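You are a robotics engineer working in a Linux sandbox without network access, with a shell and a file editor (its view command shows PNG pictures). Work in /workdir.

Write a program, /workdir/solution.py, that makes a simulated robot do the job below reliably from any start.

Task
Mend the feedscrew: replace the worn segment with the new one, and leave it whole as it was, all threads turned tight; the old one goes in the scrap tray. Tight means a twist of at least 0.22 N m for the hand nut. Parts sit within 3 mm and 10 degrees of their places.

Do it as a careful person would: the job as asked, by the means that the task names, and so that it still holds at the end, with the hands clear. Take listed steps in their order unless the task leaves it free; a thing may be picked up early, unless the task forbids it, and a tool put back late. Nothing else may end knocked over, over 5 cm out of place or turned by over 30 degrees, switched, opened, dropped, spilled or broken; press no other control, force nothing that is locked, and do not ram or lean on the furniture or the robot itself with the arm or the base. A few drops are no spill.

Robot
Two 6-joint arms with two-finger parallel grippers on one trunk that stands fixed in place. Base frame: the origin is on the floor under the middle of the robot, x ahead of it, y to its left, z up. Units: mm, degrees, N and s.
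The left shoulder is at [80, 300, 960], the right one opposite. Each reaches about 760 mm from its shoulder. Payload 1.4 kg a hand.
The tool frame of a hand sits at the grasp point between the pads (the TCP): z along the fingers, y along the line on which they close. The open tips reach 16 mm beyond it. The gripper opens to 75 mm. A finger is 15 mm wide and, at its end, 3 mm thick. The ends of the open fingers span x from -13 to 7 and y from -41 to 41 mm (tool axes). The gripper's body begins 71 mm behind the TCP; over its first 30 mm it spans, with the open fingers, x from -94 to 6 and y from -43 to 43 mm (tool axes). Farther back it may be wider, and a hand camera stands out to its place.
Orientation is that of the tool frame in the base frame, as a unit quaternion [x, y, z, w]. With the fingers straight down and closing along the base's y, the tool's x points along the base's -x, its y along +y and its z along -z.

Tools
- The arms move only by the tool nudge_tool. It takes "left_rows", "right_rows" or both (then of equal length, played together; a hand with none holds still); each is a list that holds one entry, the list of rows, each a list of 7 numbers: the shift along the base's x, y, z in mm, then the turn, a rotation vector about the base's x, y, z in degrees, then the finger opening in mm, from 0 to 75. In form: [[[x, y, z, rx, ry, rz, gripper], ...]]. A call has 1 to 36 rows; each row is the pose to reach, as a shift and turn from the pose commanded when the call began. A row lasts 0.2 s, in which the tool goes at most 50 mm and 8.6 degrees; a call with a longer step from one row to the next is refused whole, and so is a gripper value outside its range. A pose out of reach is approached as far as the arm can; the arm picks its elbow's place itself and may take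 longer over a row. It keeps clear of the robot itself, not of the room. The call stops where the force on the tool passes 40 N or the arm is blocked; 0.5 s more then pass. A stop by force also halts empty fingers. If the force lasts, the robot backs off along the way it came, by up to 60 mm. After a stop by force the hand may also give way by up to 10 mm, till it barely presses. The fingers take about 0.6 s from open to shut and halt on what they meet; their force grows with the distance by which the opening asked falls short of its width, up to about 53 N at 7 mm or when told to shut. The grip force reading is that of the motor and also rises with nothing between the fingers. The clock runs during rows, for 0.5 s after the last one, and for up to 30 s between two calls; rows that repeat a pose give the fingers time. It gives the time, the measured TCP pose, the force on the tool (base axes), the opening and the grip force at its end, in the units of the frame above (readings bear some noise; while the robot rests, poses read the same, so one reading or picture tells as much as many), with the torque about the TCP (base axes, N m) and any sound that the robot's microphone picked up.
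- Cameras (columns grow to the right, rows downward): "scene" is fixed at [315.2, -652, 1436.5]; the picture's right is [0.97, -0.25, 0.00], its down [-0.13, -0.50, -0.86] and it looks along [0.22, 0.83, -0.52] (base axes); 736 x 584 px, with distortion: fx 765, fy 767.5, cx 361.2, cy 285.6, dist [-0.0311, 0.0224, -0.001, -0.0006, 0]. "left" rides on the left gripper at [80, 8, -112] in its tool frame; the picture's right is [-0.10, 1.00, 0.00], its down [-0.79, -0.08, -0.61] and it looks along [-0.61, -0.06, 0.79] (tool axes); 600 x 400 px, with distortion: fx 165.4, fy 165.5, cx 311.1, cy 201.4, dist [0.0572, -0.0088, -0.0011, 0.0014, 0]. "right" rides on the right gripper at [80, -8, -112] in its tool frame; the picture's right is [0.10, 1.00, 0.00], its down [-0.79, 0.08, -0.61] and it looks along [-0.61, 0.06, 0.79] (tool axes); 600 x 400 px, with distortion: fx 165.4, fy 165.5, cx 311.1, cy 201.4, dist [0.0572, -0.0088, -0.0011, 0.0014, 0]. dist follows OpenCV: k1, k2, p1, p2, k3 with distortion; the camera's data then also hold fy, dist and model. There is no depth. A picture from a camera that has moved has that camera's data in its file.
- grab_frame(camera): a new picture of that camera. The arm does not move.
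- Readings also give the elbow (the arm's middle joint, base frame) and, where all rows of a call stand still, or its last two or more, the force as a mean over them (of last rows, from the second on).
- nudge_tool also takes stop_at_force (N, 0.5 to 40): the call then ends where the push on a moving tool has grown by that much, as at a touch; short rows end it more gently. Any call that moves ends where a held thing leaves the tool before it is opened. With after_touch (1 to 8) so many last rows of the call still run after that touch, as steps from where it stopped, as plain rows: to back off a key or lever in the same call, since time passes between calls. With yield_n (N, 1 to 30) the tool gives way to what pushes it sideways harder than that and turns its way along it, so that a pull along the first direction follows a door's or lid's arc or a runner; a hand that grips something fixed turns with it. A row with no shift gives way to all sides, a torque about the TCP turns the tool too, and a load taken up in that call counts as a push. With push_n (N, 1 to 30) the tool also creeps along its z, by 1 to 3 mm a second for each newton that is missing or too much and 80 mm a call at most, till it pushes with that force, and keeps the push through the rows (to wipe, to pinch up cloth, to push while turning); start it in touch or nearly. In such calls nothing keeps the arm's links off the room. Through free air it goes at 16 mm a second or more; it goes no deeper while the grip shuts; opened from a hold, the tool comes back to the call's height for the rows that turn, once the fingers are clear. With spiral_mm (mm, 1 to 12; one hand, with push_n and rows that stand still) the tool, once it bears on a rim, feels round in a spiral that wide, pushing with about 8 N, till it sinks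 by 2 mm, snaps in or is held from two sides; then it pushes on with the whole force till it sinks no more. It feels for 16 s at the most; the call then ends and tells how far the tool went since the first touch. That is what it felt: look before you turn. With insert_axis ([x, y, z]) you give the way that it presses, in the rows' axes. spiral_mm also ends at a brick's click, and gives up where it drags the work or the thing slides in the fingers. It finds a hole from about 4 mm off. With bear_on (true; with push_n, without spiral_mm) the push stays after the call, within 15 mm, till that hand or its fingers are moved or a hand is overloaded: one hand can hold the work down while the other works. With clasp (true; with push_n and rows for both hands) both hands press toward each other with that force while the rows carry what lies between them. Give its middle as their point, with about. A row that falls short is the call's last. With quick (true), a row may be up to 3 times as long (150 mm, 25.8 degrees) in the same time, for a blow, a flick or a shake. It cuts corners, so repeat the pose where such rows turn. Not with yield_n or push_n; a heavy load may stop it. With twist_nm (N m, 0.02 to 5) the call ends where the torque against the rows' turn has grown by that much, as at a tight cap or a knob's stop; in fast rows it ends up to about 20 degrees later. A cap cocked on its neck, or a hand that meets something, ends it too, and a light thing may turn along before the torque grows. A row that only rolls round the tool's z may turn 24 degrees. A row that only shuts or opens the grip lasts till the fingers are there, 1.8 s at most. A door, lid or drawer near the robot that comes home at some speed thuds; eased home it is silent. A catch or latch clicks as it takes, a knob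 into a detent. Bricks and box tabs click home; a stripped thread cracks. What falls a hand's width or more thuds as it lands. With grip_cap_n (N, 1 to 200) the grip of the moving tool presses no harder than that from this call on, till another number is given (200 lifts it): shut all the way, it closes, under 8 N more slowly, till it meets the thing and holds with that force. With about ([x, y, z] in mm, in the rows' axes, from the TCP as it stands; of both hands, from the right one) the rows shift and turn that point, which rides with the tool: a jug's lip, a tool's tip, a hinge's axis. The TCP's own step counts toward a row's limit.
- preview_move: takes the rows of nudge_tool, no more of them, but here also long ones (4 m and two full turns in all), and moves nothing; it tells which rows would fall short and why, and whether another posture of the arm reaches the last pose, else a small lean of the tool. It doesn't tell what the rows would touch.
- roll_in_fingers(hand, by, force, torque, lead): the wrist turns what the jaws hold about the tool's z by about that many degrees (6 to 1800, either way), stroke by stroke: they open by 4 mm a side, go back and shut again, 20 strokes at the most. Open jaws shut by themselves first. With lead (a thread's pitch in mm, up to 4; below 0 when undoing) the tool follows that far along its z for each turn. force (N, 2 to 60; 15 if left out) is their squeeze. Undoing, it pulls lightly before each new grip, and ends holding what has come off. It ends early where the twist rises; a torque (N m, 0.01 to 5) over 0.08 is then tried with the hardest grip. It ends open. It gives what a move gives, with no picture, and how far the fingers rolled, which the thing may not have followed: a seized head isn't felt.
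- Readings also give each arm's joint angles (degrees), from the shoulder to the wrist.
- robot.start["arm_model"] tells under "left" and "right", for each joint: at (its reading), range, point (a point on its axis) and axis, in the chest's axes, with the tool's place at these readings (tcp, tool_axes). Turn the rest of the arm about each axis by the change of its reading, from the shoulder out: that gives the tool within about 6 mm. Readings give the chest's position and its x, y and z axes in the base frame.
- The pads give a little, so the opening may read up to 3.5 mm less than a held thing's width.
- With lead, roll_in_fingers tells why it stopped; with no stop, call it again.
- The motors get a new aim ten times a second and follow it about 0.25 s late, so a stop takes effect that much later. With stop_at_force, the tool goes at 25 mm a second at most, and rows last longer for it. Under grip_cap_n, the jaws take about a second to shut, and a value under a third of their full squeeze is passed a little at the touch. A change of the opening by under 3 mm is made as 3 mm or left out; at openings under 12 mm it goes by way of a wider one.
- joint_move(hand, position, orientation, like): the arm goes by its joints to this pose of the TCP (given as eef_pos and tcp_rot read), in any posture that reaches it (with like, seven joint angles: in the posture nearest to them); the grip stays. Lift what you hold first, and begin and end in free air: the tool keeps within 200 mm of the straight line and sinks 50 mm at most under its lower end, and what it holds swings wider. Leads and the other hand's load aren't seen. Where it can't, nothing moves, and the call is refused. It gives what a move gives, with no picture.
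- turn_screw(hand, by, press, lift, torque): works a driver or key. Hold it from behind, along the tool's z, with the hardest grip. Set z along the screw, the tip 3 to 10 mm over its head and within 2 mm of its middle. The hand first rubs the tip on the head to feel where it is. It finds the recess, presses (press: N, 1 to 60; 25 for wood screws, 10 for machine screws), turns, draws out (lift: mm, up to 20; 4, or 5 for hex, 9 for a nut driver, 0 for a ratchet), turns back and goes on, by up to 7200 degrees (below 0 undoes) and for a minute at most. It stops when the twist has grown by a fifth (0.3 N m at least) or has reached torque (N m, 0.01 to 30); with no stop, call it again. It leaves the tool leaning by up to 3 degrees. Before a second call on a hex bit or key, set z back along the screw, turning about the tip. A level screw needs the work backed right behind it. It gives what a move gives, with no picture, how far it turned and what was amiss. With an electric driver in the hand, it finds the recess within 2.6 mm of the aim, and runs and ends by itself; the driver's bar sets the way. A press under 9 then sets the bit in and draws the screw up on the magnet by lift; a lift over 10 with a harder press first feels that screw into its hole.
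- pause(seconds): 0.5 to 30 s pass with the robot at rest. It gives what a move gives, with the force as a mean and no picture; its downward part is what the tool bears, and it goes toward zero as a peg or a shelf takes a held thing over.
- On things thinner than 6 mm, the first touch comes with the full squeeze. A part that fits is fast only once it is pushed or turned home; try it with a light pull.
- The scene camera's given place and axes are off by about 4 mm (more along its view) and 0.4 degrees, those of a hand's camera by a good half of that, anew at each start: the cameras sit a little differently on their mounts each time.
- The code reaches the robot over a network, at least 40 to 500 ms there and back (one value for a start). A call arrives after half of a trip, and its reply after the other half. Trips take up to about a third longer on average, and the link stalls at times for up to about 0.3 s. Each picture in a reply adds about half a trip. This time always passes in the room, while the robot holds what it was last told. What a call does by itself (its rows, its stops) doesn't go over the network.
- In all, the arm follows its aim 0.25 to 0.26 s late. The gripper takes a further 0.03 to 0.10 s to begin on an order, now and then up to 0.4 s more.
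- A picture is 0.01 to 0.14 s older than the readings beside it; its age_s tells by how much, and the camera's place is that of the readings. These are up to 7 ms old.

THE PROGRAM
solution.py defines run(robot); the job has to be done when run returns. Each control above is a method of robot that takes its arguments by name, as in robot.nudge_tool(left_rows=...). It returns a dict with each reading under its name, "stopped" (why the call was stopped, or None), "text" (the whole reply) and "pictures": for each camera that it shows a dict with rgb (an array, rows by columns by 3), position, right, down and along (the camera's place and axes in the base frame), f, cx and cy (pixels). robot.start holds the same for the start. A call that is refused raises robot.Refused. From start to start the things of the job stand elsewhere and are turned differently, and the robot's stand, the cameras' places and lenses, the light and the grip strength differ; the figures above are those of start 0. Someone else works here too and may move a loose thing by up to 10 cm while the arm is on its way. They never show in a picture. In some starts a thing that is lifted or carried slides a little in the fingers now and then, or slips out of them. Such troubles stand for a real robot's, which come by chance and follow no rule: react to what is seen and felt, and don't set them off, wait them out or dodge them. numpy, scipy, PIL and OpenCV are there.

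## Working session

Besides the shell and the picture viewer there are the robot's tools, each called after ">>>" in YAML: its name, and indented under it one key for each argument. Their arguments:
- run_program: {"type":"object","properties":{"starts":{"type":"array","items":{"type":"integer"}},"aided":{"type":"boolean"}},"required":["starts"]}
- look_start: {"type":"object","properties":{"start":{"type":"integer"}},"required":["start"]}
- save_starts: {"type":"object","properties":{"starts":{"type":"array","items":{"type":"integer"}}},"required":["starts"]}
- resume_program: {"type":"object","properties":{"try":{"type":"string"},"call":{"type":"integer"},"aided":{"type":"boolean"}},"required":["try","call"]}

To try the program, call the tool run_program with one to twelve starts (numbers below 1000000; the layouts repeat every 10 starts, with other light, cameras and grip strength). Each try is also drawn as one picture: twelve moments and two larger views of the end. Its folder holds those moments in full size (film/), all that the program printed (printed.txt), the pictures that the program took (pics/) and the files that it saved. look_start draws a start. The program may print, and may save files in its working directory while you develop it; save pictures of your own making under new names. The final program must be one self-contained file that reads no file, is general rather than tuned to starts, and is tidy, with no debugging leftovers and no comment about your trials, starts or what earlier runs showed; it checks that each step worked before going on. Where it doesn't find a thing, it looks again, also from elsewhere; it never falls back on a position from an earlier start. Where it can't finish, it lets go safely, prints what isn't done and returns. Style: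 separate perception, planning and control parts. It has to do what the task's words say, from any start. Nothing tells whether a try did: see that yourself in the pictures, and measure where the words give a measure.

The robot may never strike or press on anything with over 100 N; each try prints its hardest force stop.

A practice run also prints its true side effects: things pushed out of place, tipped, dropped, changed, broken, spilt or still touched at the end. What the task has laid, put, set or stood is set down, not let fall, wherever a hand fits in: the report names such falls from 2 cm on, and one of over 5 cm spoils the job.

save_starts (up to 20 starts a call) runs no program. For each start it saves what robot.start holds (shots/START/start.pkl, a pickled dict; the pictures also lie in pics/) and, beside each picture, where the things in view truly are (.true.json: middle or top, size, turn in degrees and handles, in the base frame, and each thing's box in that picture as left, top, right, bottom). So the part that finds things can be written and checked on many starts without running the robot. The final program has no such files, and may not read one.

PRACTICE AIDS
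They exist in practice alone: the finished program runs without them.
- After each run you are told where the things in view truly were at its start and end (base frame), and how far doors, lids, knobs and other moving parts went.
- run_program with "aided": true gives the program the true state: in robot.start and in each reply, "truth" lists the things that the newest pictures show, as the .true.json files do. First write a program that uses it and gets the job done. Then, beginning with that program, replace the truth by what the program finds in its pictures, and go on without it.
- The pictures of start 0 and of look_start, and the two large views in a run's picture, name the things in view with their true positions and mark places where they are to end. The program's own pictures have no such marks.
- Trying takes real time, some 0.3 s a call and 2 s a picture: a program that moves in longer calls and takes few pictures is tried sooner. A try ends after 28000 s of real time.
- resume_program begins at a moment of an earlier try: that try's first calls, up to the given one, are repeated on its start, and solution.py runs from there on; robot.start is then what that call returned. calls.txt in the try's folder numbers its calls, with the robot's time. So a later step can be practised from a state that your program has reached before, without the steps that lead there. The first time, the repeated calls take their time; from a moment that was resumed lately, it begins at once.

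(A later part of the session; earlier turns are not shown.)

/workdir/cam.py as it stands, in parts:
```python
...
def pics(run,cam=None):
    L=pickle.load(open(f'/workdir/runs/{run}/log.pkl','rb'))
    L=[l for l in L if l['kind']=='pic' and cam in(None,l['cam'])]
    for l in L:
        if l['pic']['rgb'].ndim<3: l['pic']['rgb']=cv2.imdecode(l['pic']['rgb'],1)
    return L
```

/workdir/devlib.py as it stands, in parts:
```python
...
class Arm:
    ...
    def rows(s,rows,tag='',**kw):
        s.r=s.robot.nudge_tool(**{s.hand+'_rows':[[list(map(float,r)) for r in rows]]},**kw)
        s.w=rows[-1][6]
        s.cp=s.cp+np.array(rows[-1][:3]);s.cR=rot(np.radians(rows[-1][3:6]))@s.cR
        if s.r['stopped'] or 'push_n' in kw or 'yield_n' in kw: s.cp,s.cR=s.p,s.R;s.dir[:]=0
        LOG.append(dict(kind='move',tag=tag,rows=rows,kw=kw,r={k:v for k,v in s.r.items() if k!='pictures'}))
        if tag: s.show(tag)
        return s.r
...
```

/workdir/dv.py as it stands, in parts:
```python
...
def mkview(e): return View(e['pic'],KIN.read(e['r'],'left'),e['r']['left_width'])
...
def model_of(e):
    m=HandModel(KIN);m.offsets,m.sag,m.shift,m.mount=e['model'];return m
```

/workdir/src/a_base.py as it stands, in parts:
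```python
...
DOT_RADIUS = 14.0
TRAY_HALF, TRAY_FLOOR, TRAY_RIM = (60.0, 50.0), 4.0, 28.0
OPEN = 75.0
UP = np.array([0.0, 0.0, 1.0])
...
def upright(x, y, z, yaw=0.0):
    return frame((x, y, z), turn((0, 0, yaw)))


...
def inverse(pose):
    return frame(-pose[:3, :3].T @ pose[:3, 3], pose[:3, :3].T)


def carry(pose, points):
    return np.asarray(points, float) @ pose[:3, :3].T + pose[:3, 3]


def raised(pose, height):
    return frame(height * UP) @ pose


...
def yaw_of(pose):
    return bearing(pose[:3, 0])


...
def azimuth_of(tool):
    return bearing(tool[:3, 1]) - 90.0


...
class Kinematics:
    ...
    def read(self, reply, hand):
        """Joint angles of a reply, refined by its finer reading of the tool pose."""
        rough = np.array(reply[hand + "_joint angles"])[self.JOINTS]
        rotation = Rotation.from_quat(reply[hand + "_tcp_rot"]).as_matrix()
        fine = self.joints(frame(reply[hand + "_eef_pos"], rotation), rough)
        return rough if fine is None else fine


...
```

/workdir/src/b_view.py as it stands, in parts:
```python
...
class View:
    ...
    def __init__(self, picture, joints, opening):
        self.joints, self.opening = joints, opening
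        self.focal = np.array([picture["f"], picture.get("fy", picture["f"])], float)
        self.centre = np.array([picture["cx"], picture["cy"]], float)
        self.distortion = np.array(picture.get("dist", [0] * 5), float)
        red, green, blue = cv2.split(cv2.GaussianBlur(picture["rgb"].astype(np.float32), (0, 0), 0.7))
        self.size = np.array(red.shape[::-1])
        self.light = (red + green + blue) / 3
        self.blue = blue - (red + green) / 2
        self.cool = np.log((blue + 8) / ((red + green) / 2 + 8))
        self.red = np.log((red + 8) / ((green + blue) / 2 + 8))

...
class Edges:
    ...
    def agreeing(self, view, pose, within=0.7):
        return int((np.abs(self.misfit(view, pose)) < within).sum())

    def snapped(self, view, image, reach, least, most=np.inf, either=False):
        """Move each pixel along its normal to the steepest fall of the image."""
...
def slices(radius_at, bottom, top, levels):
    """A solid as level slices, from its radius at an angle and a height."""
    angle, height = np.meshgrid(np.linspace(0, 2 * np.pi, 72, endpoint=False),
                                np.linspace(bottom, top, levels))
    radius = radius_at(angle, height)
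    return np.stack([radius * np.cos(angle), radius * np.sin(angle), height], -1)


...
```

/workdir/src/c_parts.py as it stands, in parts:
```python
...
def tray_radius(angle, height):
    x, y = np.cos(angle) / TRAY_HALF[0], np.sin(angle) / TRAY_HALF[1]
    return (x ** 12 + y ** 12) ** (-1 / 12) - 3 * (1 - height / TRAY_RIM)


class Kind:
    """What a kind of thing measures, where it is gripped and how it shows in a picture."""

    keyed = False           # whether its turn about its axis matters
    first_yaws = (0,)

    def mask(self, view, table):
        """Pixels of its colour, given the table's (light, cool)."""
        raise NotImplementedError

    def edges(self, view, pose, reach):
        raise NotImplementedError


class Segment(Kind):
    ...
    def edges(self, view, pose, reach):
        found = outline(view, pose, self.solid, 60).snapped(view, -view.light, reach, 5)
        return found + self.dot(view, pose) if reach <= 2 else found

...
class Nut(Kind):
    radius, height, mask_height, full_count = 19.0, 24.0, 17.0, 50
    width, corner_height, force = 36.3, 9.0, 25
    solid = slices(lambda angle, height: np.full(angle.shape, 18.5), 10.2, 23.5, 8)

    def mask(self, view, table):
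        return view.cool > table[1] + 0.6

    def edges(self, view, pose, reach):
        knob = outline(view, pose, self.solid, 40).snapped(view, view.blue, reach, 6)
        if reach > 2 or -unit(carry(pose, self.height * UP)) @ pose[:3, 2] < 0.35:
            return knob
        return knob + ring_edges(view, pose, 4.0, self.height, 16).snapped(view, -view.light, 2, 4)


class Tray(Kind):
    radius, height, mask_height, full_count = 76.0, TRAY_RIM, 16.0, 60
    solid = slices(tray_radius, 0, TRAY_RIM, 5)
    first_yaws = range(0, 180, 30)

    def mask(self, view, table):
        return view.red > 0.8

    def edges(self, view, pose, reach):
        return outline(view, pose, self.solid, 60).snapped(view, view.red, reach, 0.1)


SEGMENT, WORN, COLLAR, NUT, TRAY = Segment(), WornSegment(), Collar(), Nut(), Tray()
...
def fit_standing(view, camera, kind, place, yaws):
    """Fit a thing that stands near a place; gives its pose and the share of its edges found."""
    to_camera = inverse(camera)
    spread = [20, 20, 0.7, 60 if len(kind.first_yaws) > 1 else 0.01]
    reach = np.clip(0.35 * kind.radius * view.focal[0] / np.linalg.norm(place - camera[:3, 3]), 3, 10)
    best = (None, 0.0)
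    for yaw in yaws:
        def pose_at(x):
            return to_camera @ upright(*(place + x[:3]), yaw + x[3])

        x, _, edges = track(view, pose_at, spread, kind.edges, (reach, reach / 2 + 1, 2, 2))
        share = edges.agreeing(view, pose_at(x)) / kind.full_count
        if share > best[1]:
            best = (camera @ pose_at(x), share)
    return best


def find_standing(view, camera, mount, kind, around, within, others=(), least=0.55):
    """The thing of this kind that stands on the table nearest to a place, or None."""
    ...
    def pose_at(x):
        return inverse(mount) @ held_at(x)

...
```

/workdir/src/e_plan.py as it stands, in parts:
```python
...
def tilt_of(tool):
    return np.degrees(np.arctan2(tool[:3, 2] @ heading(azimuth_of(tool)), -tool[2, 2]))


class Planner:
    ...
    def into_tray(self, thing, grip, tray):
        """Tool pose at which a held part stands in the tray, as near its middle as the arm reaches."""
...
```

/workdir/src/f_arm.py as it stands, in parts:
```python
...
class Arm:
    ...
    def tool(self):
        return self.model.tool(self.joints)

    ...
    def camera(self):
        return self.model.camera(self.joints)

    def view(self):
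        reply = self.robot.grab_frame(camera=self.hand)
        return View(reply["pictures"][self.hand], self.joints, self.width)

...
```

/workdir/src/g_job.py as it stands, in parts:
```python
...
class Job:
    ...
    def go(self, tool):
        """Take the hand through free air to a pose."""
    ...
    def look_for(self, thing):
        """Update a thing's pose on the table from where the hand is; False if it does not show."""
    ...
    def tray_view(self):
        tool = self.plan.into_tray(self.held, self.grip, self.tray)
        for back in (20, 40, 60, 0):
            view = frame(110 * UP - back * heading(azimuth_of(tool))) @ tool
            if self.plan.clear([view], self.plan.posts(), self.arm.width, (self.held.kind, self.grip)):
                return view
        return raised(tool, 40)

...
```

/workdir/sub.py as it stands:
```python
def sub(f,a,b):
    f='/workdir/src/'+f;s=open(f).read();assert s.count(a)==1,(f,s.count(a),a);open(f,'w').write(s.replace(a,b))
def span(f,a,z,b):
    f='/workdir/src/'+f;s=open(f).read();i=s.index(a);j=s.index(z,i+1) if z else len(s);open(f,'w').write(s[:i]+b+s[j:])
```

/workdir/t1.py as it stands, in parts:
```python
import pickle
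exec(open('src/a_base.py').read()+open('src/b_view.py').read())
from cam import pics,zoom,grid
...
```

```bash
cd /workdir; cat src/g_job.py src/z_dev.py
```

```text
# ======================================================================================
# The job
# ======================================================================================

OVERVIEWS = [((330, 250, 1030), -10, 22), ((320, 110, 1030), -36, 22), ((300, 400, 1030), 20, 22)]
# Views of the mandrel for the calibration: azimuth from outward, tilt, distance back, height.
CALIBRATION_VIEWS = [(0, 27, 80, 220), (-50, 30, 80, 205), (-30, 45, 90, 145), (0, 35, 85, 190),
                     (0, 35, 170, 130), (30, 45, 90, 145), (50, 30, 80, 205)]


class Job:
    def __init__(self, robot):
        self.robot = robot
        self.arm = Arm(robot, "left")
        self.plan = Planner(self.arm.model)
        self.held = self.grip = self.seen_grip = None
        self.to_do = ["undo the nut", "take out the worn segment", "put it in the scrap tray",
                      "stack the parts again", "tighten the nut"]

    # ---- moving about -----------------------------------------------------------------

    def go(self, tool):
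        """Take the hand through free air to a pose."""
        goal = self.plan.reach(tool)
        if goal is None:
            raise Trouble("a pose is out of reach")
        for _ in range(3):
            load = None if self.held is None else (self.held.kind, self.grip)
            self.arm.travel(self.plan.route(self.arm.joints, goal, self.arm.width, load))
            self.check_grip()
            if np.linalg.norm(self.arm.tool[:3, 3] - tool[:3, 3]) < 10:
                return
        raise Trouble("the hand does not get to its place")

    def check_grip(self):
        if self.held is not None and self.arm.width < 0.6 * self.held.kind.width:
            thing, self.held = self.held, None
            thing.where, thing.pose = "lost", upright(*self.arm.tool[:2, 3], TABLE)
            raise Dropped(f"the {thing.name} slipped out of the fingers")

    def clear_other_arm(self):
        other = Arm(self.robot, "right")
        if other.tool[2, 3] < 1000:
            other.line(frame((-25, 0, 80)) @ other.tool)
            other.line(frame((260, -360, 1030), other.tool[:3, :3]))

    # ---- looking ----------------------------------------------------------------------

    def survey(self):
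        """Find the mandrel, calibrate the hand on it and find the other things."""
        arm, plan = self.arm, self.plan
        arm.opening = OPEN
        arm.line(frame((-25, 0, 0)) @ raised(arm.tool, max(965 - arm.tool[2, 3], 0)))
        views, sightings = [], []

        def sight():
            view, sighting = arm.view(), None
            views.append(view)
            if plan.mandrel is not None:
                sighting = refine_sighting(view, inverse(arm.camera) @ plan.mandrel)
            sighting = sighting or sight_mandrel(view, arm.camera)
            if sighting is not None:
                sightings.append(sighting)
                plan.mandrel, misfits = calibrate(arm.model, sightings, arm.camera @ inverse(sighting.camera))
                return misfits

        for position, azimuth, tilt in OVERVIEWS[::-1]:
            self.go(hand_pose(position, azimuth, tilt))
            sight()
        if plan.mandrel is None:
            raise Trouble("the feedscrew was not found")
        for swing, tilt, back, height in CALIBRATION_VIEWS:
            tool = stand_off(plan.mandrel, plan.outward(plan.mandrel) + swing, tilt, back, height)
            if plan.clear([tool], plan.posts(), least=20):
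                self.go(tool)
                self.misfits = sight()
        cameras = [arm.model.camera(view.joints) for view in views]
        for view, camera in zip(views, cameras):
            plan.free_table.add(view, camera, arm.model.mount, plan.mandrel[:3, 3])
        level = worn_level([s.view for s in sightings], [plan.mandrel @ s.camera for s in sightings], plan.mandrel)
        if level is None:
            raise Trouble("no worn segment was seen on the mandrel")

        def stacked(name, kind, seat):
            return Thing(name, kind, plan.mandrel @ frame(seat * UP), "stack", seat)

        def loose(name, kind, seat=0.0):
            for view, camera in zip(views, cameras):
                pose = find_standing(view, camera, arm.model.mount, kind, plan.mandrel[:3, 3], 380)
                if pose is not None and apart(pose, plan.mandrel) > 85:
                    return Thing(name, kind, pose, "table", seat)
            raise Trouble(f"the {name} was not found")

        seats = STACK_FOOT + SEGMENT_HEIGHT * np.arange(SEGMENTS)
        self.nut = stacked("hand nut", NUT, NUT_SEAT)
        self.above = [stacked("end collar", COLLAR, COLLAR_SEAT)]
        self.above += [stacked(f"segment {k + 1}", SEGMENT, seats[k]) for k in range(SEGMENTS - 1, level, -1)]
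        self.worn = stacked("worn segment", WORN, seats[level])
        self.new = loose("new segment", SEGMENT, seats[level])
        self.tray = loose("scrap tray", TRAY)
        plan.things = [self.nut, *self.above, self.worn, self.new, self.tray]

    def look_at_mandrel(self, azimuth, tilt):
        """Measure the mandrel afresh from close by; gives the view."""
        for _ in range(3):
            self.go(stand_off(self.plan.mandrel, azimuth, tilt))
            view = self.arm.view()
            pose = find_mandrel(view, self.arm.camera, self.plan.mandrel)
            if pose is None:
                raise Trouble("the mandrel was not found")
            moved, self.plan.mandrel = apart(pose, self.plan.mandrel), pose
            if moved < 12:
                return view
        raise Trouble("the mandrel does not stay in its place")

    def look_for(self, thing):
        """Update a thing's pose on the table from where the hand is; False if it does not show."""
        others = [other.pose for other in self.plan.things if other is not thing and other.where == "table"]
        pose = find_standing(self.arm.view(), self.arm.camera, self.arm.model.mount, thing.kind,
                             thing.pose[:3, 3], 140, others)
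        if pose is not None:
            thing.pose, thing.where = pose, "table"
        return pose is not None

    def look_at_grip(self, view):
        """Update the pose of the held part in the hand if it has slid."""
        seen, share = fit_held(view, self.arm.model.mount, self.held.kind, self.seen_grip)
        change = seen @ inverse(self.seen_grip)
        self.last_change = (change, share)
        if share > 0.45 and (np.linalg.norm(seen[:3, 3] - self.seen_grip[:3, 3]) > 1.5
                             or np.linalg.norm(turn_vector(change)) > 3):
            self.grip, self.seen_grip = change @ self.grip, seen

    # ---- picking and placing ----------------------------------------------------------

    def shut_on(self, thing):
        """Shut the fingers on a part; False, with the fingers open, if they do not hold it."""
        arm, kind = self.arm, thing.kind
        arm.fingers(0.0, kind.force)
        if not -9 < arm.width - kind.width < 3:
            arm.fingers(OPEN)
            return False
        self.grip = inverse(arm.tool) @ thing.pose
        self.grip[1, 3] -= carry(self.grip, 0.5 * kind.height * UP)[1]
        self.seen_grip, _ = fit_held(arm.view(), arm.model.mount, kind, self.grip)
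        self.held, thing.where = thing, "hand"
        return True

    def let_go(self, where):
        thing = self.held
        pose = self.arm.tool @ self.grip
        self.arm.fingers(min(OPEN, thing.kind.width + (12 if where == "tray" else 22)))
        thing.pose = upright(*pose[:2, 3], TABLE if where == "table" else pose[2, 3], yaw_of(pose))
        thing.where, self.held = where, None

    def pick_up(self, thing, choose_grasp):
        """Take a part from the table by the grasp that choose_grasp gives; False if it gives none."""
        arm = self.arm
        for _ in range(5):
            expected, grasp = thing.pose, choose_grasp()
            if grasp is None:
                return False
            arm.opening = OPEN
            self.go(raised(grasp_pose(thing.kind, expected, *grasp), HOVER))
            if not self.look_for(thing):
                raise Trouble(f"the {thing.name} was not found")
            if apart(thing.pose, expected) > 15 or (
                    thing.kind.keyed and abs(wrap(yaw_of(thing.pose) - yaw_of(expected))) > 12):
                continue
            tool = grasp_pose(thing.kind, thing.pose, *grasp)
            arm.line(raised(tool, 22))
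            arm.settle(tool, speed=12)
            holds = self.shut_on(thing)
            arm.line(raised(arm.tool, HOVER))
            self.check_grip()
            if holds:
                return True
        raise Trouble(f"the {thing.name} could not be gripped")

    def set_down(self, tool, where, hover=HOVER):
        """Lower the held part from above until it stands, let go and rise."""
        arm = self.arm
        self.go(raised(tool, hover))
        arm.line(raised(tool, 6))
        self.check_grip()
        arm.line(raised(tool, -1.5), speed=5, free=False)
        self.check_grip()
        self.let_go(where)
        arm.line(raised(arm.tool, hover))

    def park(self):
        grasp = self.plan.mounting_grasp(self.new, self.new.pose) if self.new.where == "table" else None
        keep_open = [] if grasp is None else [grasp_pose(SEGMENT, self.new.pose, *grasp)]
        self.set_down(self.plan.parking(self.held, self.grip, keep_open) @ inverse(self.grip), "table")

    def make_ready(self, thing):
        """Move and turn a part on the table until one grasp takes it onto the mandrel."""
        plan = self.plan
        for _ in range(4):
            if plan.mounting_grasp(thing, thing.pose) is not None:
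                return
            self.pick_up(thing, lambda: plan.table_grasp(
                thing, np.clip(-0.5 * plan.swing_to_mount(thing, thing.pose), -50, 50)))
            held_azimuth = azimuth_of(thing.pose @ inverse(self.grip))
            self.set_down(plan.staging(thing, self.grip, held_azimuth) @ inverse(self.grip), "table")
        raise Trouble(f"the {thing.name} could not be brought into position")

    def scrap(self):
        """Put the held part in the scrap tray."""
        for _ in range(3):
            expected = self.tray.pose
            self.go(raised(self.plan.into_tray(self.held, self.grip, self.tray), 40)
                    if False else self.tray_view())
            if not self.look_for(self.tray):
                raise Trouble("the scrap tray was not found")
            if apart(self.tray.pose, expected) < 30:
                break
        self.set_down(self.plan.into_tray(self.held, self.grip, self.tray), "tray", 40)

    def tray_view(self):
        tool = self.plan.into_tray(self.held, self.grip, self.tray)
        for back in (20, 40, 60, 0):
            view = frame(110 * UP - back * heading(azimuth_of(tool))) @ tool
            if self.plan.clear([view], self.plan.posts(), self.arm.width, (self.held.kind, self.grip)):
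                return view
        return raised(tool, 40)

    # ---- on the mandrel ---------------------------------------------------------------

    def on_shaft(self, height, yaw):
        """Pose of a part on the mandrel's axis."""
        return self.plan.mandrel @ upright(0, 0, height, yaw - yaw_of(self.plan.mandrel))

    def reach_round(self, tool):
        """From the stand-off, bring the open fingers round the stack."""
        self.arm.line(frame(-40 * heading(azimuth_of(tool))) @ tool)
        self.arm.settle(tool, speed=15)

    def back_off(self, distance=70):
        self.arm.line(frame(15 * UP - distance * heading(azimuth_of(self.arm.tool))) @ self.arm.tool, speed=25)

    def lift_off(self):
        """Draw the held part up and off the shaft."""
        arm = self.arm
        start = arm.tool
        rise = self.plan.mandrel[2, 3] + ENTRY + 3 - (start @ self.grip)[2, 3]
        for height in np.unique(np.minimum([8, 35, 70, rise], rise)):
            arm.line(raised(start, height), speed=12, free=False)
            self.check_grip()
            if start[2, 3] + height - arm.tool[2, 3] > 6:
                raise Trouble(f"the {self.held.name} sticks on the shaft")
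        self.back_off()
        self.check_grip()

    def take_off(self, thing):
        azimuth, tilt = self.plan.stack_grasp(thing)
        for _ in range(3):
            self.arm.opening = OPEN
            self.look_at_mandrel(azimuth, tilt)
            thing.pose = self.on_shaft(thing.seat, yaw_of(self.plan.mandrel))
            self.reach_round(grasp_pose(thing.kind, thing.pose, azimuth, tilt))
            if self.shut_on(thing):
                return self.lift_off()
            self.back_off()
        raise Trouble(f"the {thing.name} could not be gripped")

    def put_on(self, seat):
        """Thread the held part on the shaft and lower it to a height."""
        arm, plan, thing = self.arm, self.plan, self.held

        def yaw():
            free = plan.outward(plan.mandrel) - azimuth_of(inverse(self.grip))
            return yaw_of(plan.mandrel) if thing.kind.keyed else free

        def tool_at(height):
            return self.on_shaft(height, yaw()) @ inverse(self.grip)

        for attempt in range(4):
            tool = tool_at(ENTRY)
            self.look_at_grip(self.look_at_mandrel(azimuth_of(tool), tilt_of(tool)))
            arm.line(frame(-55 * heading(azimuth_of(tool))) @ tool_at(ENTRY + 3))
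            arm.line(tool_at(ENTRY + 1))
            arm.settle(tool_at(STUD_TOP + 3), within=0.6, speed=10)
            stages = [h for h in (STUD_TOP - 7, STUD_TOP - 16, STUD_TOP - 26, STUD_TOP - 45, STUD_TOP - 70,
                                  STUD_TOP - 95) if h > seat + 3] + [seat]
            for height in stages:
                arm.line(tool_at(height), speed=5 if height > STUD_TOP - 30 else 10, free=False)
                self.check_grip()
                self.lag = arm.tool[2, 3] - tool_at(height)[2, 3]
                if self.lag > 3.5:
                    break
            else:
                arm.line(tool_at(seat - 1.5), free=False, push=1.0)
                self.let_go("stack")
                return
            self.lift_off()
        raise Trouble(f"the {thing.name} does not go onto the shaft")

    def mount(self, thing, seat):
        while not self.pick_up(thing, lambda: self.plan.mounting_grasp(thing, thing.pose)):
            self.make_ready(thing)
        self.put_on(seat)
        self.back_off()

    # ---- the nut ----------------------------------------------------------------------

    def swing(self, height, first, last, tilt, speed=7.5, rise=0.0, **options):
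        """Swing the hand round the nut's axis from one azimuth to another."""
        return self.arm.trace([grasp_pose(NUT, self.on_shaft(height + share * rise, 0),
                                          first + share * (last - first), tilt)
                               for share in paced(abs(last - first) / speed)], **options)

    def unscrew(self):
        """Turn the nut until it lifts off the stud; it ends in the hand."""
        arm, nut = self.arm, self.nut
        azimuth, tilt = self.plan.stack_grasp(nut)
        self.look_at_mandrel(azimuth, tilt)
        low, high = self.plan.stroke(self.on_shaft(NUT_SEAT, 0), tilt)
        height, rise = NUT_SEAT, (high - low) / 360 * NUT_PITCH
        self.reach_round(grasp_pose(NUT, self.on_shaft(height, 0), azimuth, tilt))
        for stroke in range(int(2 * NUT_TRAVEL / rise)):
            arm.opening = 56.0
            self.swing(height, azimuth, low, tilt)
            arm.settle(grasp_pose(NUT, self.on_shaft(height, 0), low, tilt), within=1.5)
            arm.fingers(0.0, NUT.force)
            if abs(arm.width - NUT.width) > 4:
                raise Trouble("the fingers missed the nut")
            self.swing(height, low, high, tilt, rise=rise, free=False)
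            azimuth, height = high, min(height + rise, NUT_SEAT + NUT_TRAVEL)
            if (stroke + 1) * rise > NUT_TRAVEL + 0.2:
                start = arm.tool
                arm.line(raised(start, 6), speed=4, free=False)
                lifted = arm.tool[2, 3] - start[2, 3]
                arm.line(start, speed=4, free=False)
                if lifted > 3.5:
                    arm.fingers(56.0)
                    self.swing(height, high, (low + high) / 2, tilt)
                    self.back_off()
                    nut.seat = height
                    return
            arm.fingers(56.0)
        raise Trouble("the nut does not come loose")

    def tighten(self):
        pass

    # ---- the whole job ----------------------------------------------------------------

    def steps(self):
        """The job as a list of steps."""
        steps = [(self.make_ready, self.new), (self.unscrew,)]
        for thing in [self.nut, *self.above]:
            steps += [(self.take_off, thing), (self.park,)]
        steps += [(self.take_off, self.worn), (self.scrap,)]
        steps += [(self.mount, thing, thing.seat) for thing in [self.new, *self.above[::-1]]]
        return steps + [(self.mount, self.nut, NUT_SEAT + NUT_TRAVEL), (self.tighten,)]


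def run(robot):
    job = Job(robot)
    job.clear_other_arm()
    job.survey()
    for step, *arguments in job.steps():
        step(*arguments)


# ---------------- DEV HARNESS ----------------
import pickle, base64, traceback, time as _time
np.set_printoptions(linewidth=200,suppress=True,precision=1)
LOG=[];STATES={};TRUTH={};DEPTH=[0];JOB=[None]
class Proxy:
    def __init__(s,robot): s.r=robot;s.start=robot.start;s.Refused=robot.Refused;s.n=0;s.t=0;s.note(robot.start)
    def note(s,r):
        s.t=r.get('time_s',s.t)
        if r.get('truth'): TRUTH['now']=[t for t in r['truth'] if 'centre' in t]
    def __getattr__(s,name):
        def call(**kw):
            r=getattr(s.r,name)(**kw);s.n+=1;s.note(r)
            e=dict(kind='move',n=s.n,name=name,kw=kw,r={k:v for k,v in r.items() if k!='pictures'},truth=r.get('truth'),tag=TRUTH.get('step'))
            j=JOB[0]
            if name=='grab_frame':
                p=dict(r['pictures'][kw['camera']]);p['rgb']=cv2.imencode('.png',p['rgb'])[1];e.update(kind='pic',cam=kw['camera'],pic=p)
            if j is not None:
                m=j.arm.model;e.update(model=(m.offsets,m.sag,m.shift,m.mount),held=j.held and j.held.name,grip=j.grip,mandrel=j.plan.mandrel,things=[(t.name,t.pose,t.where) for t in j.plan.things])
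            LOG.append(e)
            extra=[l[:130] for l in r['text'].split('\n') if l and (not l.startswith(('left_','right_','time','chest','stopped: None','truth','left joints allow','right joints allow')))]
            if name!='grab_frame' and (r['stopped'] or extra): say('  !',r['stopped'] and r['stopped'][:80],[x for x in extra if not x.startswith('stopped')])
            return r
        return call
def say(*a): print(f'{PX[0].n}@{PX[0].t:.0f}',*a)
PX=[None]
def true_of(name,near):
    name='segment' if 'segment' in name and 'worn' not in name else name
    c=[t for t in TRUTH.get('now',[]) if t['name']==name]
    return min(c,key=lambda t:np.linalg.norm(np.array(t['centre'])-near)) if c else None
def versus(name,pose,height):
    c=carry(pose,[0,0,height/2]);t=true_of(name,c)
    return '' if t is None else f"err {c-t['centre']} yaw {wrap(yaw_of(pose)+90-t['yaw']):.0f} tilt {t['tilt']}"
def hook(cls,name,after):
    f=getattr(cls,name)
    def g(self,*a,**k):
        r=f(self,*a,**k);after(self,r,*a);return r
    setattr(cls,name,g)
def chg(j):
    c,share=j.last_change;return f'{carry(c,j.grip[:3,3])-j.grip[:3,3]} {turn_vector(c)} sh {share:.2f}'
hook(Job,'survey',lambda j,r:say('survey',j.misfits,versus('mandrel',j.plan.mandrel,172),j.arm.model.offsets,'new',versus('segment',j.new.pose,28),'tray',versus('scrap tray',j.tray.pose,28)))
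hook(Job,'look_at_mandrel',lambda j,r,*a:say(' mandrel',versus('mandrel',j.plan.mandrel,172)))
hook(Job,'look_for',lambda j,r,t:say(' look',t.name,r,t.pose[:2,3],versus(t.name,t.pose,t.kind.height)))
hook(Job,'look_at_grip',lambda j,r,v:say(' grip change',chg(j),versus(j.held.name,j.arm.tool@j.grip,j.held.kind.height)))
hook(Job,'shut_on',lambda j,r,t:say(' shut',t.name,r,'w',j.arm.width,f'az {azimuth_of(j.arm.tool)-j.plan.outward(j.arm.tool):.0f}',r and f'seen {j.seen_grip[:3,3]-j.grip[:3,3]} {turn_vector(j.seen_grip@inverse(j.grip))}'))
hook(Job,'let_go',lambda j,r,w:say(' let go',w,j.arm.tool[:3,3]))
hook(Job,'put_on',lambda j,r,*a:say(' put on lag',round(j.lag,1)))
def snapshot(job,k):
    r=job.robot;job.robot=job.arm.robot=None;rep=job.arm.reply;job.arm.reply=None
    def plain(o):
        if isinstance(o,Kind): return ('K',type(o).__name__)
        return None
    import io
    b=io.BytesIO();p=pickle.Pickler(b)
    d=dict(job={k:v for k,v in vars(job).items() if k not in('arm','plan','held','nut','above','worn','new','tray')},arm={k:v for k,v in vars(job.arm).items() if k not in('kinematics','model')},
           model={k:v for k,v in vars(job.arm.model).items() if k!='kinematics'},kin=vars(job.arm.kinematics),table=np.packbits(job.plan.free_table.bare),mandrel=job.plan.mandrel,
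           things=[(t.name,type(t.kind).__name__,t.pose,t.where,t.seat) for t in job.plan.things],k=k)
    STATES[PX[0].n]=pickle.dumps(d);job.robot=job.arm.robot=r;job.arm.reply=rep
def restore(job,b):
    d=pickle.loads(b);r=job.robot;vars(job).update(d['job']);vars(job.arm).update(d['arm']);job.robot=job.arm.robot=r
    vars(job.arm.model).update(d['model']);vars(job.arm.kinematics).update(d['kin']);job.arm.take(r.start);job.plan.mandrel=d['mandrel']
    ft=job.plan.free_table;ft.bare=np.unpackbits(d['table'])[:ft.bare.size].reshape(ft.SHAPE)>0;ft.room=ft.CELL*cv2.distanceTransform(ft.bare.astype(np.uint8),cv2.DIST_L2,5)
    K={type(k).__name__:k for k in(SEGMENT,WORN,COLLAR,NUT,TRAY)};T=job.plan.things=[Thing(n,K[k],p,w,s) for n,k,p,w,s in d['things']]
    job.nut,*job.above,job.worn,job.new,job.tray=T;job.held=next((t for t in T if t.where=='hand'),None);return d['k']
def experiment(job): return False
#EXPERIMENT
def run(robot):
    PX[0]=robot=Proxy(robot);job=JOB[0]=Job(robot);t0=_time.process_time()
    try:
        first=0
        if RESUME: robot.n=RESUME[0];first=restore(job,base64.b64decode(RESUME[1]))
        else: job.clear_other_arm();job.survey()
        if experiment(job): return
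        for k,(step,*args) in enumerate(job.steps()):
            if k<first: continue
            if k>=STOP: break
            snapshot(job,k);TRUTH['step']=f"{step.__name__} {args[0].name if args else ''}";say(f'== {k}',TRUTH['step']);step(*args)
    except Exception: traceback.print_exc(limit=-3,file=__import__('sys').stdout)
    finally:
        pickle.dump(LOG,open('log.pkl','wb'));pickle.dump(STATES,open('states.pkl','wb'));say('end cpu',round(_time.process_time()-t0))
```

```bash
cd /workdir; cat build.py dv.py sub.py t2.py; cat cam.py | head -80; ls runs | tail; ls runs/009_start21
```

```text
"""build.py [final] [resume=RUN:STEP] [stop=K] [exp=file]"""
import sys,glob,pickle,base64
a=dict(x.split('=') if '=' in x else (x,1) for x in sys.argv[1:])
s=''.join(open(f).read() for f in sorted(glob.glob('/workdir/src/[a-y]_*.py')))
if 'final' not in a:
    d=open('/workdir/src/z_dev.py').read();R=None
    if 'exp' in a: d=d.replace('#EXPERIMENT',open(a['exp']).read())
    if 'resume' in a:
        run,k=a['resume'].split(':');S=pickle.load(open(f'/workdir/runs/{run}/states.pkl','rb'))
        n=[n for n,b in S.items() if pickle.loads(b)['k']==int(k)][0];R=(n,base64.b64encode(S[n]).decode());print('resume at call',n)
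    s+=d+f"\nRESUME={R!r}\nSTOP={a.get('stop',99)}\n"
compile(s,'solution.py','exec');open('/workdir/solution.py','w').write(s)
import pickle,glob,sys,time
exec(''.join(open(f).read() for f in sorted(glob.glob('/workdir/src/[a-y]_*.py'))))
from cam import pics,zoom,grid
np.set_printoptions(linewidth=220,suppress=True,precision=1)
START=pickle.load(open('/workdir/shots/4/start.pkl','rb'));KIN=Kinematics(START,'left')
def mkview(e): return View(e['pic'],KIN.read(e['r'],'left'),e['r']['left_width'])
def truth(e,name): return [t for t in e['truth'] if t['name']==name and 'centre' in t]
def dots(im,uv,box,s,col,flip=True):
    for u in uv:
        x=((u-box[:2])*s+(s-1)/2)
        if flip: x=np.array(im.shape[1::-1])-1-x
        cv2.circle(im,tuple(np.int32(x*16)),20,col,-1,cv2.LINE_AA,4)
    return im
def show(p,v,pose,edges,box,s=3,gamma=.8):
    box=np.array(box,int);im=zoom(p,box,s,flip=True,gamma=gamma)
    dots(im,v.project(carry(pose,edges.points)),box,s,(0,255,0));bad=np.abs(edges.misfit(v,pose))>.7
    return dots(im,edges.pixels[bad],box,s,(0,0,255))
def model_of(e):
    m=HandModel(KIN);m.offsets,m.sag,m.shift,m.mount=e['model'];return m
def sub(f,a,b):
    f='/workdir/src/'+f;s=open(f).read();assert s.count(a)==1,(f,s.count(a),a);open(f,'w').write(s.replace(a,b))
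def span(f,a,z,b):
    f='/workdir/src/'+f;s=open(f).read();i=s.index(a);j=s.index(z,i+1) if z else len(s);open(f,'w').write(s[:i]+b+s[j:])
from dv import *
P=pics('009_start21');m=model_of(P[-1]);ims=[]
for e in P[1:9]:
    v=mkview(e);c=m.camera(v.joints);t=upright(621,6,740,-83)
    ed=TRAY.edges(v,inverse(c)@t,4);pose,sh=fit_standing(v,c,TRAY,t[:3,3]+5,TRAY.first_yaws)
    print(len(ed),sh,pose is not None and (pose[:3,3],yaw_of(pose)))
    u=v.project(carry(inverse(c)@t,[0,0,14])).astype(int)
    ims.append(show(e['pic'],v,inverse(c)@t,ed,np.r_[u-[55,40],u+[55,40]],4))
cv2.imwrite('v/a.png',grid(ims,4))
import numpy as np, cv2, pickle
from scipy.spatial.transform import Rotation as Rot
from scipy.optimize import least_squares
def rot(v): return Rot.from_rotvec(v).as_matrix()
def camRT(p):
    R=np.array([p['right'],p['down'],p['along']],float).T
    return Rot.from_matrix(R).as_matrix(),np.array(p['position'],float)
def proj(p,X,R=None,t=None):
    if R is None: R,t=camRT(p)
    c=(np.atleast_2d(X)-t)@R
    x=c[:,0]/c[:,2];y=c[:,1]/c[:,2];k1,k2,p1,p2,k3=p['dist'];r2=x*x+y*y
    g=1+r2*(k1+r2*(k2+r2*k3))
    return np.c_[p['f']*(x*g+2*p1*x*y+p2*(r2+2*x*x))+p['cx'],p['fy']*(y*g+p1*(r2+2*y*y)+2*p2*x*y)+p['cy']]
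def ray(p,uv,R=None):
    if R is None: R,t=camRT(p)
    K=np.array([[p['f'],0,p['cx']],[0,p['fy'],p['cy']],[0,0,1]])
    n=cv2.undistortPointsIter(np.array(uv,float).reshape(-1,1,2),K,np.array(p['dist'],float),None,None,(3,50,1e-9)).reshape(-1,2)
    return np.c_[n,np.ones(len(n))]@R.T
def onz(p,uv,z,R=None,t=None):
    if R is None: R,t=camRT(p)
    d=ray(p,uv,R); return t+d*((z-t[2])/d[:,2])[:,None]
def circ(c,r,z,n=60):
    a=np.linspace(0,2*np.pi,n); return np.c_[c[0]+r*np.cos(a),c[1]+r*np.sin(a),np.full(n,z)]
def sq(c,yaw,h,z,n=12):
    P=np.array([[h,h],[-h,h],[-h,-h],[h,-h],[h,h]],float)
    P=np.vstack([np.linspace(P[i],P[i+1],n) for i in range(4)])
    return np.c_[P,np.full(len(P),z)]@rot([0,0,np.radians(yaw)]).T+[c[0],c[1],0]
def zoom(p,box,s,curves=(),R=None,t=None,gamma=1.,flip=False):
    l,tp,r,b=box
    M=np.array([[s,0,-l*s+(s-1)/2],[0,s,-tp*s+(s-1)/2]],float)
    im=cv2.warpAffine(p['rgb'][:,:,::-1],M,((r-l)*s,(b-tp)*s),flags=cv2.INTER_CUBIC)
    im=(255*(im/255.)**gamma).astype(np.uint8)
    for C in curves:
        uv=proj(p,C,R,t) if C.shape[1]==3 else C
        uv=uv*s+M[:,2]
        cv2.polylines(im,[np.int32(uv*16)],False,(0,255,0),1,cv2.LINE_AA,4)
    return np.ascontiguousarray(im[::-1,::-1]) if flip else im
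def grid(ims,n):
    ims=list(ims)
    while len(ims)%n: ims.append(ims[0]*0)
    return np.vstack([np.hstack(ims[k:k+n]) for k in range(0,len(ims),n)])
def pics(run,cam=None):
    L=pickle.load(open(f'/workdir/runs/{run}/log.pkl','rb'))
    L=[l for l in L if l['kind']=='pic' and cam in(None,l['cam'])]
    for l in L:
        if l['pic']['rgb'].ndim<3: l['pic']['rgb']=cv2.imdecode(l['pic']['rgb'],1)
    return L
008_start20
008_start21
008_start22
008_start23
008_start25
008_start26
008_start27
008_start28
008_start29
009_start21
calls.txt
film
film.png
log.pkl
pics
printed.txt
solution.py
states.pkl
```

```bash
cd /workdir; python - <<'E'
from sub import *
s=open('cam.py').read()
s=s.replace("""    L=[l for l in L if l['kind']=='pic' and cam in(None,l['cam'])]
""","""    last=None
    for l in L:
        if 'left_eef_pos' in l['r']: last=l['r']
        elif last is not None: l['r']={**last,**l['r']}
    L=[l for l in L if l['kind']=='pic' and cam in(None,l['cam'])]
""")
open('cam.py','w').write(s)
E
python t2.py; python -c "
import pickle
L=pickle.load(open('runs/009_start21/log.pkl','rb'))
e=[l for l in L if l['kind']=='pic'][0];print(e['r'].keys());print(e['r']['text'][:600]);print([t for t in e['truth'] if 'tray' in t['name']])"
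```

```text
51 0.35 (array([623.5,   2.8, 744.9]), np.float64(96.5528190328137))
47 0.36666666666666664 (array([622.5,  11.8, 745.1]), np.float64(7.353787018495453))
51 0.36666666666666664 (array([623.9,   5. , 744.8]), np.float64(96.86187546031702))
27 0.25 (array([619.7,   9. , 744.8]), np.float64(102.88489471056113))
34 0.36666666666666664 (array([635. ,  23.2, 744.4]), np.float64(16.547659967667197))
53 0.4 (array([621.4,   4. , 744.7]), np.float64(96.58110704112164))
36 0.31666666666666665 (array([623.7,   2.8, 744.6]), np.float64(99.05523576786173))
53 0.35 (array([626.3,   9.6, 744.9]), np.float64(10.001768693782438))
dict_keys(['stopped', 'text', 'taken', 'truth'])
taken
[{'name': 'scrap tray', 'top': [621.0, 6.0, 744.0], 'size': [114.0, 94.0], 'yaw': -83.0}]
```

View /workdir/v/a.png

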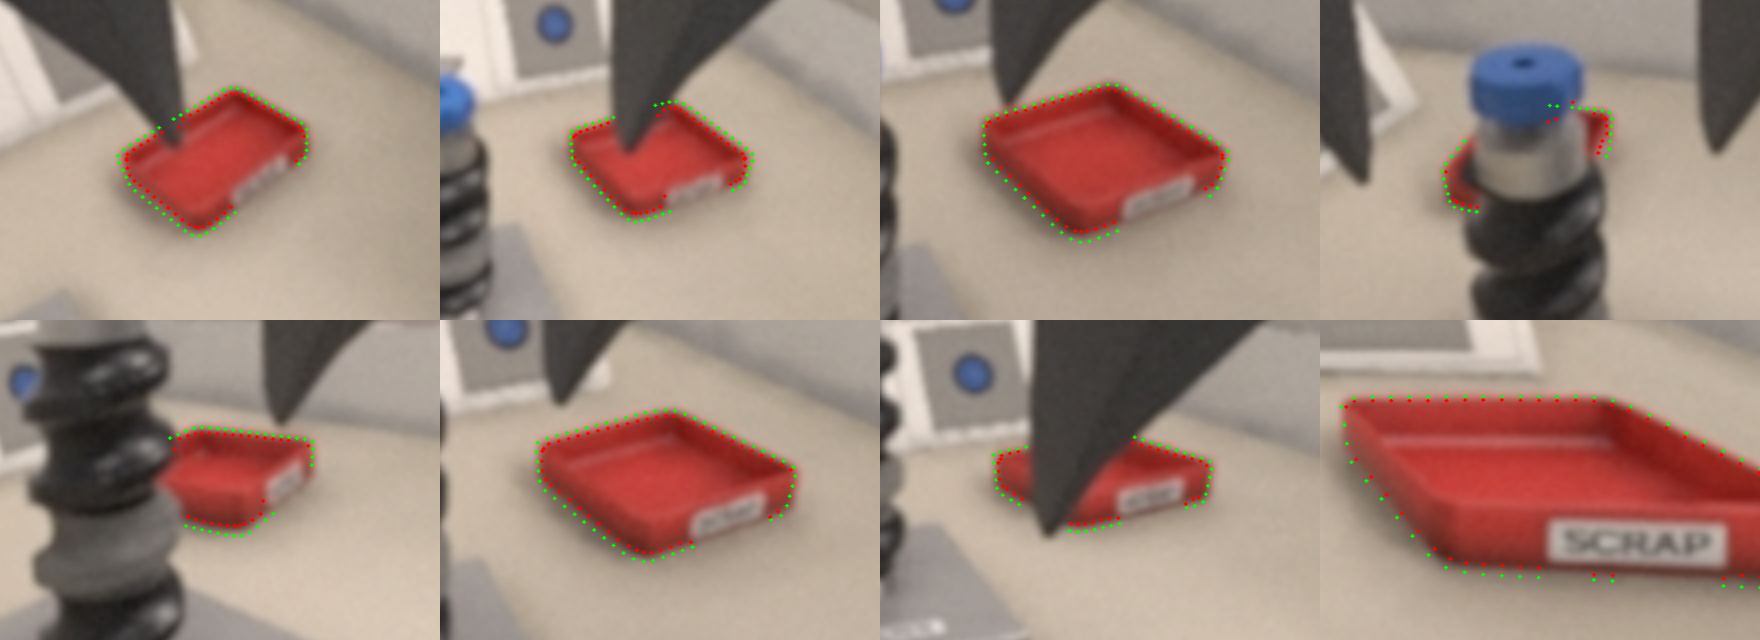

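```bash
cd /workdir; python - <<'E'
from sub import *
sub('b_view.py',"        self.cool = np.log","        self.orange = red - (green + blue) / 2\n        self.cool = np.log")
sub('c_parts.py',"snapped(view, view.red, reach, 0.1)","snapped(view, view.orange, reach, 6)")
E
cat > t2.py <<'E'
from dv import *
import dv
P=pics('009_start21');m=model_of(P[-1]);ims=[]
V=[mkview(e) for e in P[1:9]]
t=upright(621,6,740,-83)
for hx,hy,tap,n,rim in [(60,50,3,12,28),(60,50,5,12,28),(59,49,4,12,28),(60,50,6,16,28),(60,50,6,12,27),(60,50,8,20,28),(59,49,4,20,28)]:
    def tr(angle,height):
        x,y=np.cos(angle)/hx,np.sin(angle)/hy
        return (x**n+y**n)**(-1/n)-tap*(1-height/28)
    TRAY.solid=slices(tr,0,rim,5);out=[]
    for v in V:
        c=m.camera(v.joints)
        pose,sh=fit_standing(v,c,TRAY,t[:3,3]+[5,5,0],TRAY.first_yaws)
        out.append(f'{sh:.2f}{pose[:3,3]-t[:3,3]}')
    print(hx,hy,tap,n,rim,*out)
E
python t2.py
```

```text
60 50 3 12 28 0.43[ 2.1 -0.9 -0.4] 0.40[ 9.1 -5.7 -0.2] 0.52[ 5.2 -2.1 -0.9] 0.37[ 2.2 -4.2  0. ] 0.40[12.7 -8.8  0.2] 0.48[ 1.8 -2.  -0.5] 0.33[ 6.2 -5.7 -0.3] 0.57[ 9.6 -3.4 -2.1]
60 50 5 12 28 0.47[ 1.5 -0.6 -0.3] 0.37[ 6.4 -3.8 -0.4] 0.67[ 5.  -2.7 -1. ] 0.35[ 1.5 -2.2  0.1] 0.38[11.2 -6.9  0.2] 0.60[ 2.1 -2.5 -0.9] 0.37[ 3.9 -5.  -0.2] 0.58[ 4.6 -2.2 -1.3]
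59 49 4 12 28 0.58[ 0.9 -3.1 -0.7] 0.35[-0.5 -0.3 -0.1] 0.72[ 4.  -2.4 -0.8] 0.32[ 2.3 -2.2  0.2] 0.40[10.3 -8.1  0.2] 0.70[ 2.5 -4.7 -1. ] 0.42[ 2.9 -1.5 -0.2] 0.67[ 5.5 -2.  -0.9]
60 50 6 16 28 0.48[ 1.5 -0.7 -0.5] 0.35[ 0.  -1.2 -0.3] 0.73[ 4.  -2.  -1.2] 0.33[ 1.8 -2.4  0.1] 0.38[11.1 -6.2  0.2] 0.68[ 3.5 -4.6 -1.3] 0.42[ 4.9 -2.1 -0.5] 0.68[ 5.5 -1.6 -1.2]
60 50 6 12 27 0.65[ 0.9 -2.8 -0.7] 0.42[ 4.5 -2.7 -0.5] 0.75[ 3.8 -2.2 -0.6] 0.33[ 2.2 -1.9  0.2] 0.45[  5.4 -11.3  -0.8] 0.77[ 2.7 -4.6 -0.9] 0.43[ 5.5 -2.9 -0.2] 0.68[ 3.2 -1.2  0.2]
60 50 8 20 28 0.62[-0.2 -1.6 -0.8] 0.42[ 3.4 -1.7 -0.6] 0.80[ 3.  -1.1 -0.9] 0.33[ 1.3 -1.3  0.2] 0.38[10.4 -5.   0.4] 0.77[ 1.7 -3.  -1.2] 0.43[ 3.7 -1.5 -0.5] 0.68[ 2.2 -0.2 -0.3]
59 49 4 20 28 0.52[ 2.4 -3.  -0.8] 0.35[ 6.7 -4.1 -0.4] 0.73[ 4.8 -2.6 -1.1] 0.35[ 2.3 -3.5  0.1] 0.38[11.6 -7.2  0.3] 0.62[ 3.3 -4.3 -1.2] 0.40[ 5.4 -2.7 -0.4] 0.67[ 5.8 -2.3 -1. ]
```

```bash
cd /workdir; python - <<'E'
from sub import *
sub('c_parts.py',"(x ** 12 + y ** 12) ** (-1 / 12) - 3 * (1 - height / TRAY_RIM)","(x ** 16 + y ** 16) ** (-1 / 16) - 7 * (1 - height / TRAY_RIM)")
sub('a_base.py',"4.0, 28.0\nOPEN","4.0, 27.5\nOPEN")
sub('c_parts.py',"    first_yaws = (0,)\n","    first_yaws = (0,)\n    tolerance = 0.7         # pixels by which a true edge may differ from the model's\n")
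sub('c_parts.py',"    first_yaws = range(0, 180, 30)\n","    first_yaws = range(0, 180, 30)\n    tolerance = 1.3\n")
sub('c_parts.py',"share = edges.agreeing(view, pose_at(x)) / kind.full_count\n        if share > best","share = edges.agreeing(view, pose_at(x), kind.tolerance) / kind.full_count\n        if share > best")
sub('c_parts.py',"width, corner_height, force = 36.3, 9.0, 25","width, corner_height, force = 36.3, 4.5, 25")
span('g_job.py',"            self.go(raised(self.plan.into_tray(self.held, self.grip, self.tray), 40)\n","            if not self.look_for(self.tray)","            self.go(self.tray_view())\n")
E
cat > t2.py <<'E'
from dv import *
P=pics('009_start21');m=model_of(P[-1]);ims=[]
for e in P:
    v=mkview(e);c=m.camera(v.joints);t0=time.time()
    pose=find_standing(v,c,m.mount,TRAY,np.array([517,212,740.]),380)
    print(pose is not None and (pose[:3,3],yaw_of(pose)),time.time()-t0)
E
python t2.py; python build.py
```

```text
(array([618.5,  12.1, 739.1]), np.float64(96.82325761573598)) 0.1078789234161377
(array([621.2,   4.5, 739.3]), np.float64(96.08844974270615)) 0.09651517868041992
False 0.09502196311950684
(array([624.4,   4.4, 739.2]), np.float64(95.83179122160362)) 0.09770917892456055
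False 0.004891157150268555
(array([625.9,  -3.9, 739.2]), np.float64(94.2900357710204)) 0.1025080680847168
(array([623.1,   2.6, 739. ]), np.float64(95.03745773288827)) 0.10020637512207031
False 0.004724264144897461
(array([623.2,   5.3, 740. ]), np.float64(96.80635654126331)) 0.1036369800567627
False 0.32074975967407227
```

>>> run_program:
  starts: [21]
  aided: true

```text
start 21: the program ran to its end; ended at 49 s after 32 calls; force stops 0; side effects: none; picture: runs/010_start21/film.png
truly, at the start (base frame, mm): mandrel middle [517.0, 212.0, 826.0], turned -93.0 degrees; segment middle [517.0, 212.0, 782.0], turned -93.0 degrees; segment middle [536.0, 382.0, 754.0], turned -64.0 degrees; segment middle [517.0, 212.0, 839.0], turned -93.0 degrees; segment middle [517.0, 212.0, 867.0], turned -93.0 degrees; end collar middle [517.0, 212.0, 889.0], turned -93.0 degrees; hand nut middle [517.0, 212.0, 909.0], turned -93.0 degrees; worn segment middle [517.0, 212.0, 810.0], turned -93.0 degrees; scrap tray top [621.0, 6.0, 744.0], turned -83.0 degrees; lab beaker middle [550.0, -460.0, 917.0], turned -90.0 degrees; green plug middle [707.0, 435.0, 747.0], turned -180.0 degrees; scrap tray middle [621.0, 6.0, 754.0], turned -83.0 degrees; top left counter drawer middle [622.0, -520.0, 744.0], slid to 0.0 (shut 0.0, open 445.0); yellow plug middle [749.0, 427.0, 747.0], turned 0.0 degrees; lab bottle middle [720.0, -350.0, 938.0], turned -90.0 degrees; cap middle [720.0, -350.0, 999.0], turned -90.0 degrees
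truly, at the end (base frame, mm): mandrel middle [517.0, 212.0, 826.0], turned -93.0 degrees; segment middle [517.0, 212.0, 782.0], turned -93.0 degrees; segment middle [536.0, 382.0, 754.0], turned -64.0 degrees; segment middle [517.0, 212.0, 839.0], turned -93.0 degrees; segment middle [517.0, 212.0, 867.0], turned -93.0 degrees; end collar middle [517.0, 212.0, 889.0], turned -93.0 degrees; hand nut middle [517.0, 212.0, 909.0], turned -93.0 degrees; worn segment middle [517.0, 212.0, 810.0], turned -93.0 degrees; scrap tray top [621.0, 6.0, 744.0], turned -83.0 degrees; scrap tray middle [621.0, 6.0, 754.0], turned -83.0 degrees; lab beaker middle [550.0, -460.0, 917.0], turned -90.0 degrees; green plug middle [707.0, 435.0, 747.0], turned -180.0 degrees; yellow plug middle [749.0, 427.0, 747.0], turned 0.0 degrees; leaflet middle [867.0, 148.0, 873.0], turned -90.0 degrees
truly, parts that move: top left counter drawer slides from 0 (shut) to 445 (open) mm: 0 at the start, 0 to 0 on the way, 0 at the end
23@34 survey [2.4 2.1 2.  1.5 0.6 0.5 1.2 2.9 1.3 1.3] err [-0.  1.  0.] yaw -0 tilt 0 [ 0.  -0.7 -0.1 -3.8  0.3 -0.6] new err [-2.   1.7  0. ] yaw -3 tilt 0 tray err [-2.3  6.5 -0.8] yaw -90 tilt 0
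23@34 == 0 make_ready new segment
23@34 == 1 unscrew 
25@39  mandrel err [ 0.   1.6 -0.6] yaw -0 tilt 0
Traceback (most recent call last):
  File "solution.py", line 1650, in run
    snapshot(job,k);TRUTH['step']=f"{step.__name__} {args[0].name if args else ''}";say(f'== {k}',TRUTH['step']);step(*args)
                                                                                                                 ~~~~^^^^^^^
  File "solution.py", line 1532, in unscrew
    arm.settle(grasp_pose(NUT, self.on_shaft(height, 0), low, tilt), within=1.5)
    ~~~~~~~~~~^^^^^^^^^^^^^^^^^^^^^^^^^^^^^^^^^^^^^^^^^^^^^^^^^^^^^^^^^^^^^^^^^^
  File "solution.py", line 1190, in settle
    raise Trouble("the hand does not get to its place")
<run_path>.Trouble: the hand does not get to its place
32@49 end cpu 8
```

```bash
cd /workdir; cat > tl.py <<'E'
"""tl.py RUN first last : trace of calls"""
from dv import *
L=pickle.load(open(f'runs/{sys.argv[1]}/log.pkl','rb'));a,b=int(sys.argv[2]),int(sys.argv[3])
for e in L:
    if a<=e['n']<=b:
        if e['kind']=='pic': print(e['n'],'pic');continue
        r=e['r'];q=KIN.read(r,'left');T=model_of(e).tool(q);rows=e['kw'].get('left_rows',[[[0]*7]])[0]
        rel=carry(inverse(upright(*e['mandrel'][:3,3])),T[:3,3]) if e['mandrel'] is not None else 0
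        print(e['n'],f"t{r['time_s']:.0f} n{len(rows)}",np.array(rows[-1]),{k:v for k,v in e['kw'].items() if 'rows' not in k} or '','->',rel,f"az{azimuth_of(T):.1f} tl{tilt_of(T):.1f} w{r['left_width']}",'F',r['left_contact_force'],'Mz',r['left_moment'][2],*(['q',q] if len(sys.argv)>4 else []),r['stopped'] or '')
E
python tl.py 010_start21 24 32 q
```

```text
24 t39 n11 [-21.1  62.5 -13.5  -2.4  -5.7 -50.7  75. ]  -> [-82.4  14.7 189.9] az-10.3 tl34.9 w75.0 F [3.2, -1.6, 0.3] Mz 0.09 q [ 10.4   7.4 113.   28.3  89.8   0.7] 
25 pic
26 t40 n5 [ 45.1  -6.9 -13.3  -0.   -0.1  -0.4  75. ]  -> [-42.6   8.6 179.7] az-10.9 tl35.2 w75.0 F [-3.2, 0.4, -0.6] Mz 0.05 q [ 10.1  16.2 104.9  27.2  89.5  -0.1] 
27 t42 n6 [33.4 -7.2 -3.2 -0.3  1.6  0.7 75. ]  -> [ -4.1   0.9 178.9] az-10.6 tl35.0 w75.0 F [-5.5, 0.8, -2.0] Mz 0.0 q [10.  24.6 93.5 30.5 89.1  0.4] 
28 t45 n11 [  1.5   2.4   4.3  -4.4  -0.8 -60.2  56. ]  -> [ -1.5   4.2 179.7] az-70.8 tl34.9 w56.0 F [-5.1, -0.4, -2.3] Mz 0.01 q [  3.2  37.7  70.6  60.4  57.7 -62.8] 
29 t46 n2 [-0.4 -0.5 -6.2 -0.1  0.3  0.6 56. ]  -> [  0.1   3.4 177.8] az-70.5 tl35.2 w56.0 F [0.3, 0.2, 0.6] Mz -0.03 q [  3.2  37.7  71.   59.4  57.7 -62.3] 
30 t47 n2 [ 0.   0.6  6.1  0.1 -0.1 -0.6 56. ]  -> [ -2.    4.3 177.8] az-70.8 tl34.9 w56.0 F [-5.8, -0.4, -1.1] Mz 0.03 q [  3.1  37.7  70.8  60.2  57.7 -62.7] 
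31 t48 n2 [ 4.3 -4.4  1.3 -0.2 -1.   0.1 56. ]  -> [  2.8   1.6 181.2] az-71.0 tl35.3 w56.0 F [3.4, 0.7, 1.1] Mz -0.03 q [  3.4  38.1  69.6  60.2  57.6 -62.6] 
32 t49 n2 [-6.5  4.9  2.8  0.   0.3  0.6 56. ]  -> [ -2.2   4.1 173.9] az-70.4 tl34.8 w56.0 F [3.3, 0.5, -1.0] Mz -0.03 q [  3.2  38.   71.3  59.6  57.7 -62.2] 
```

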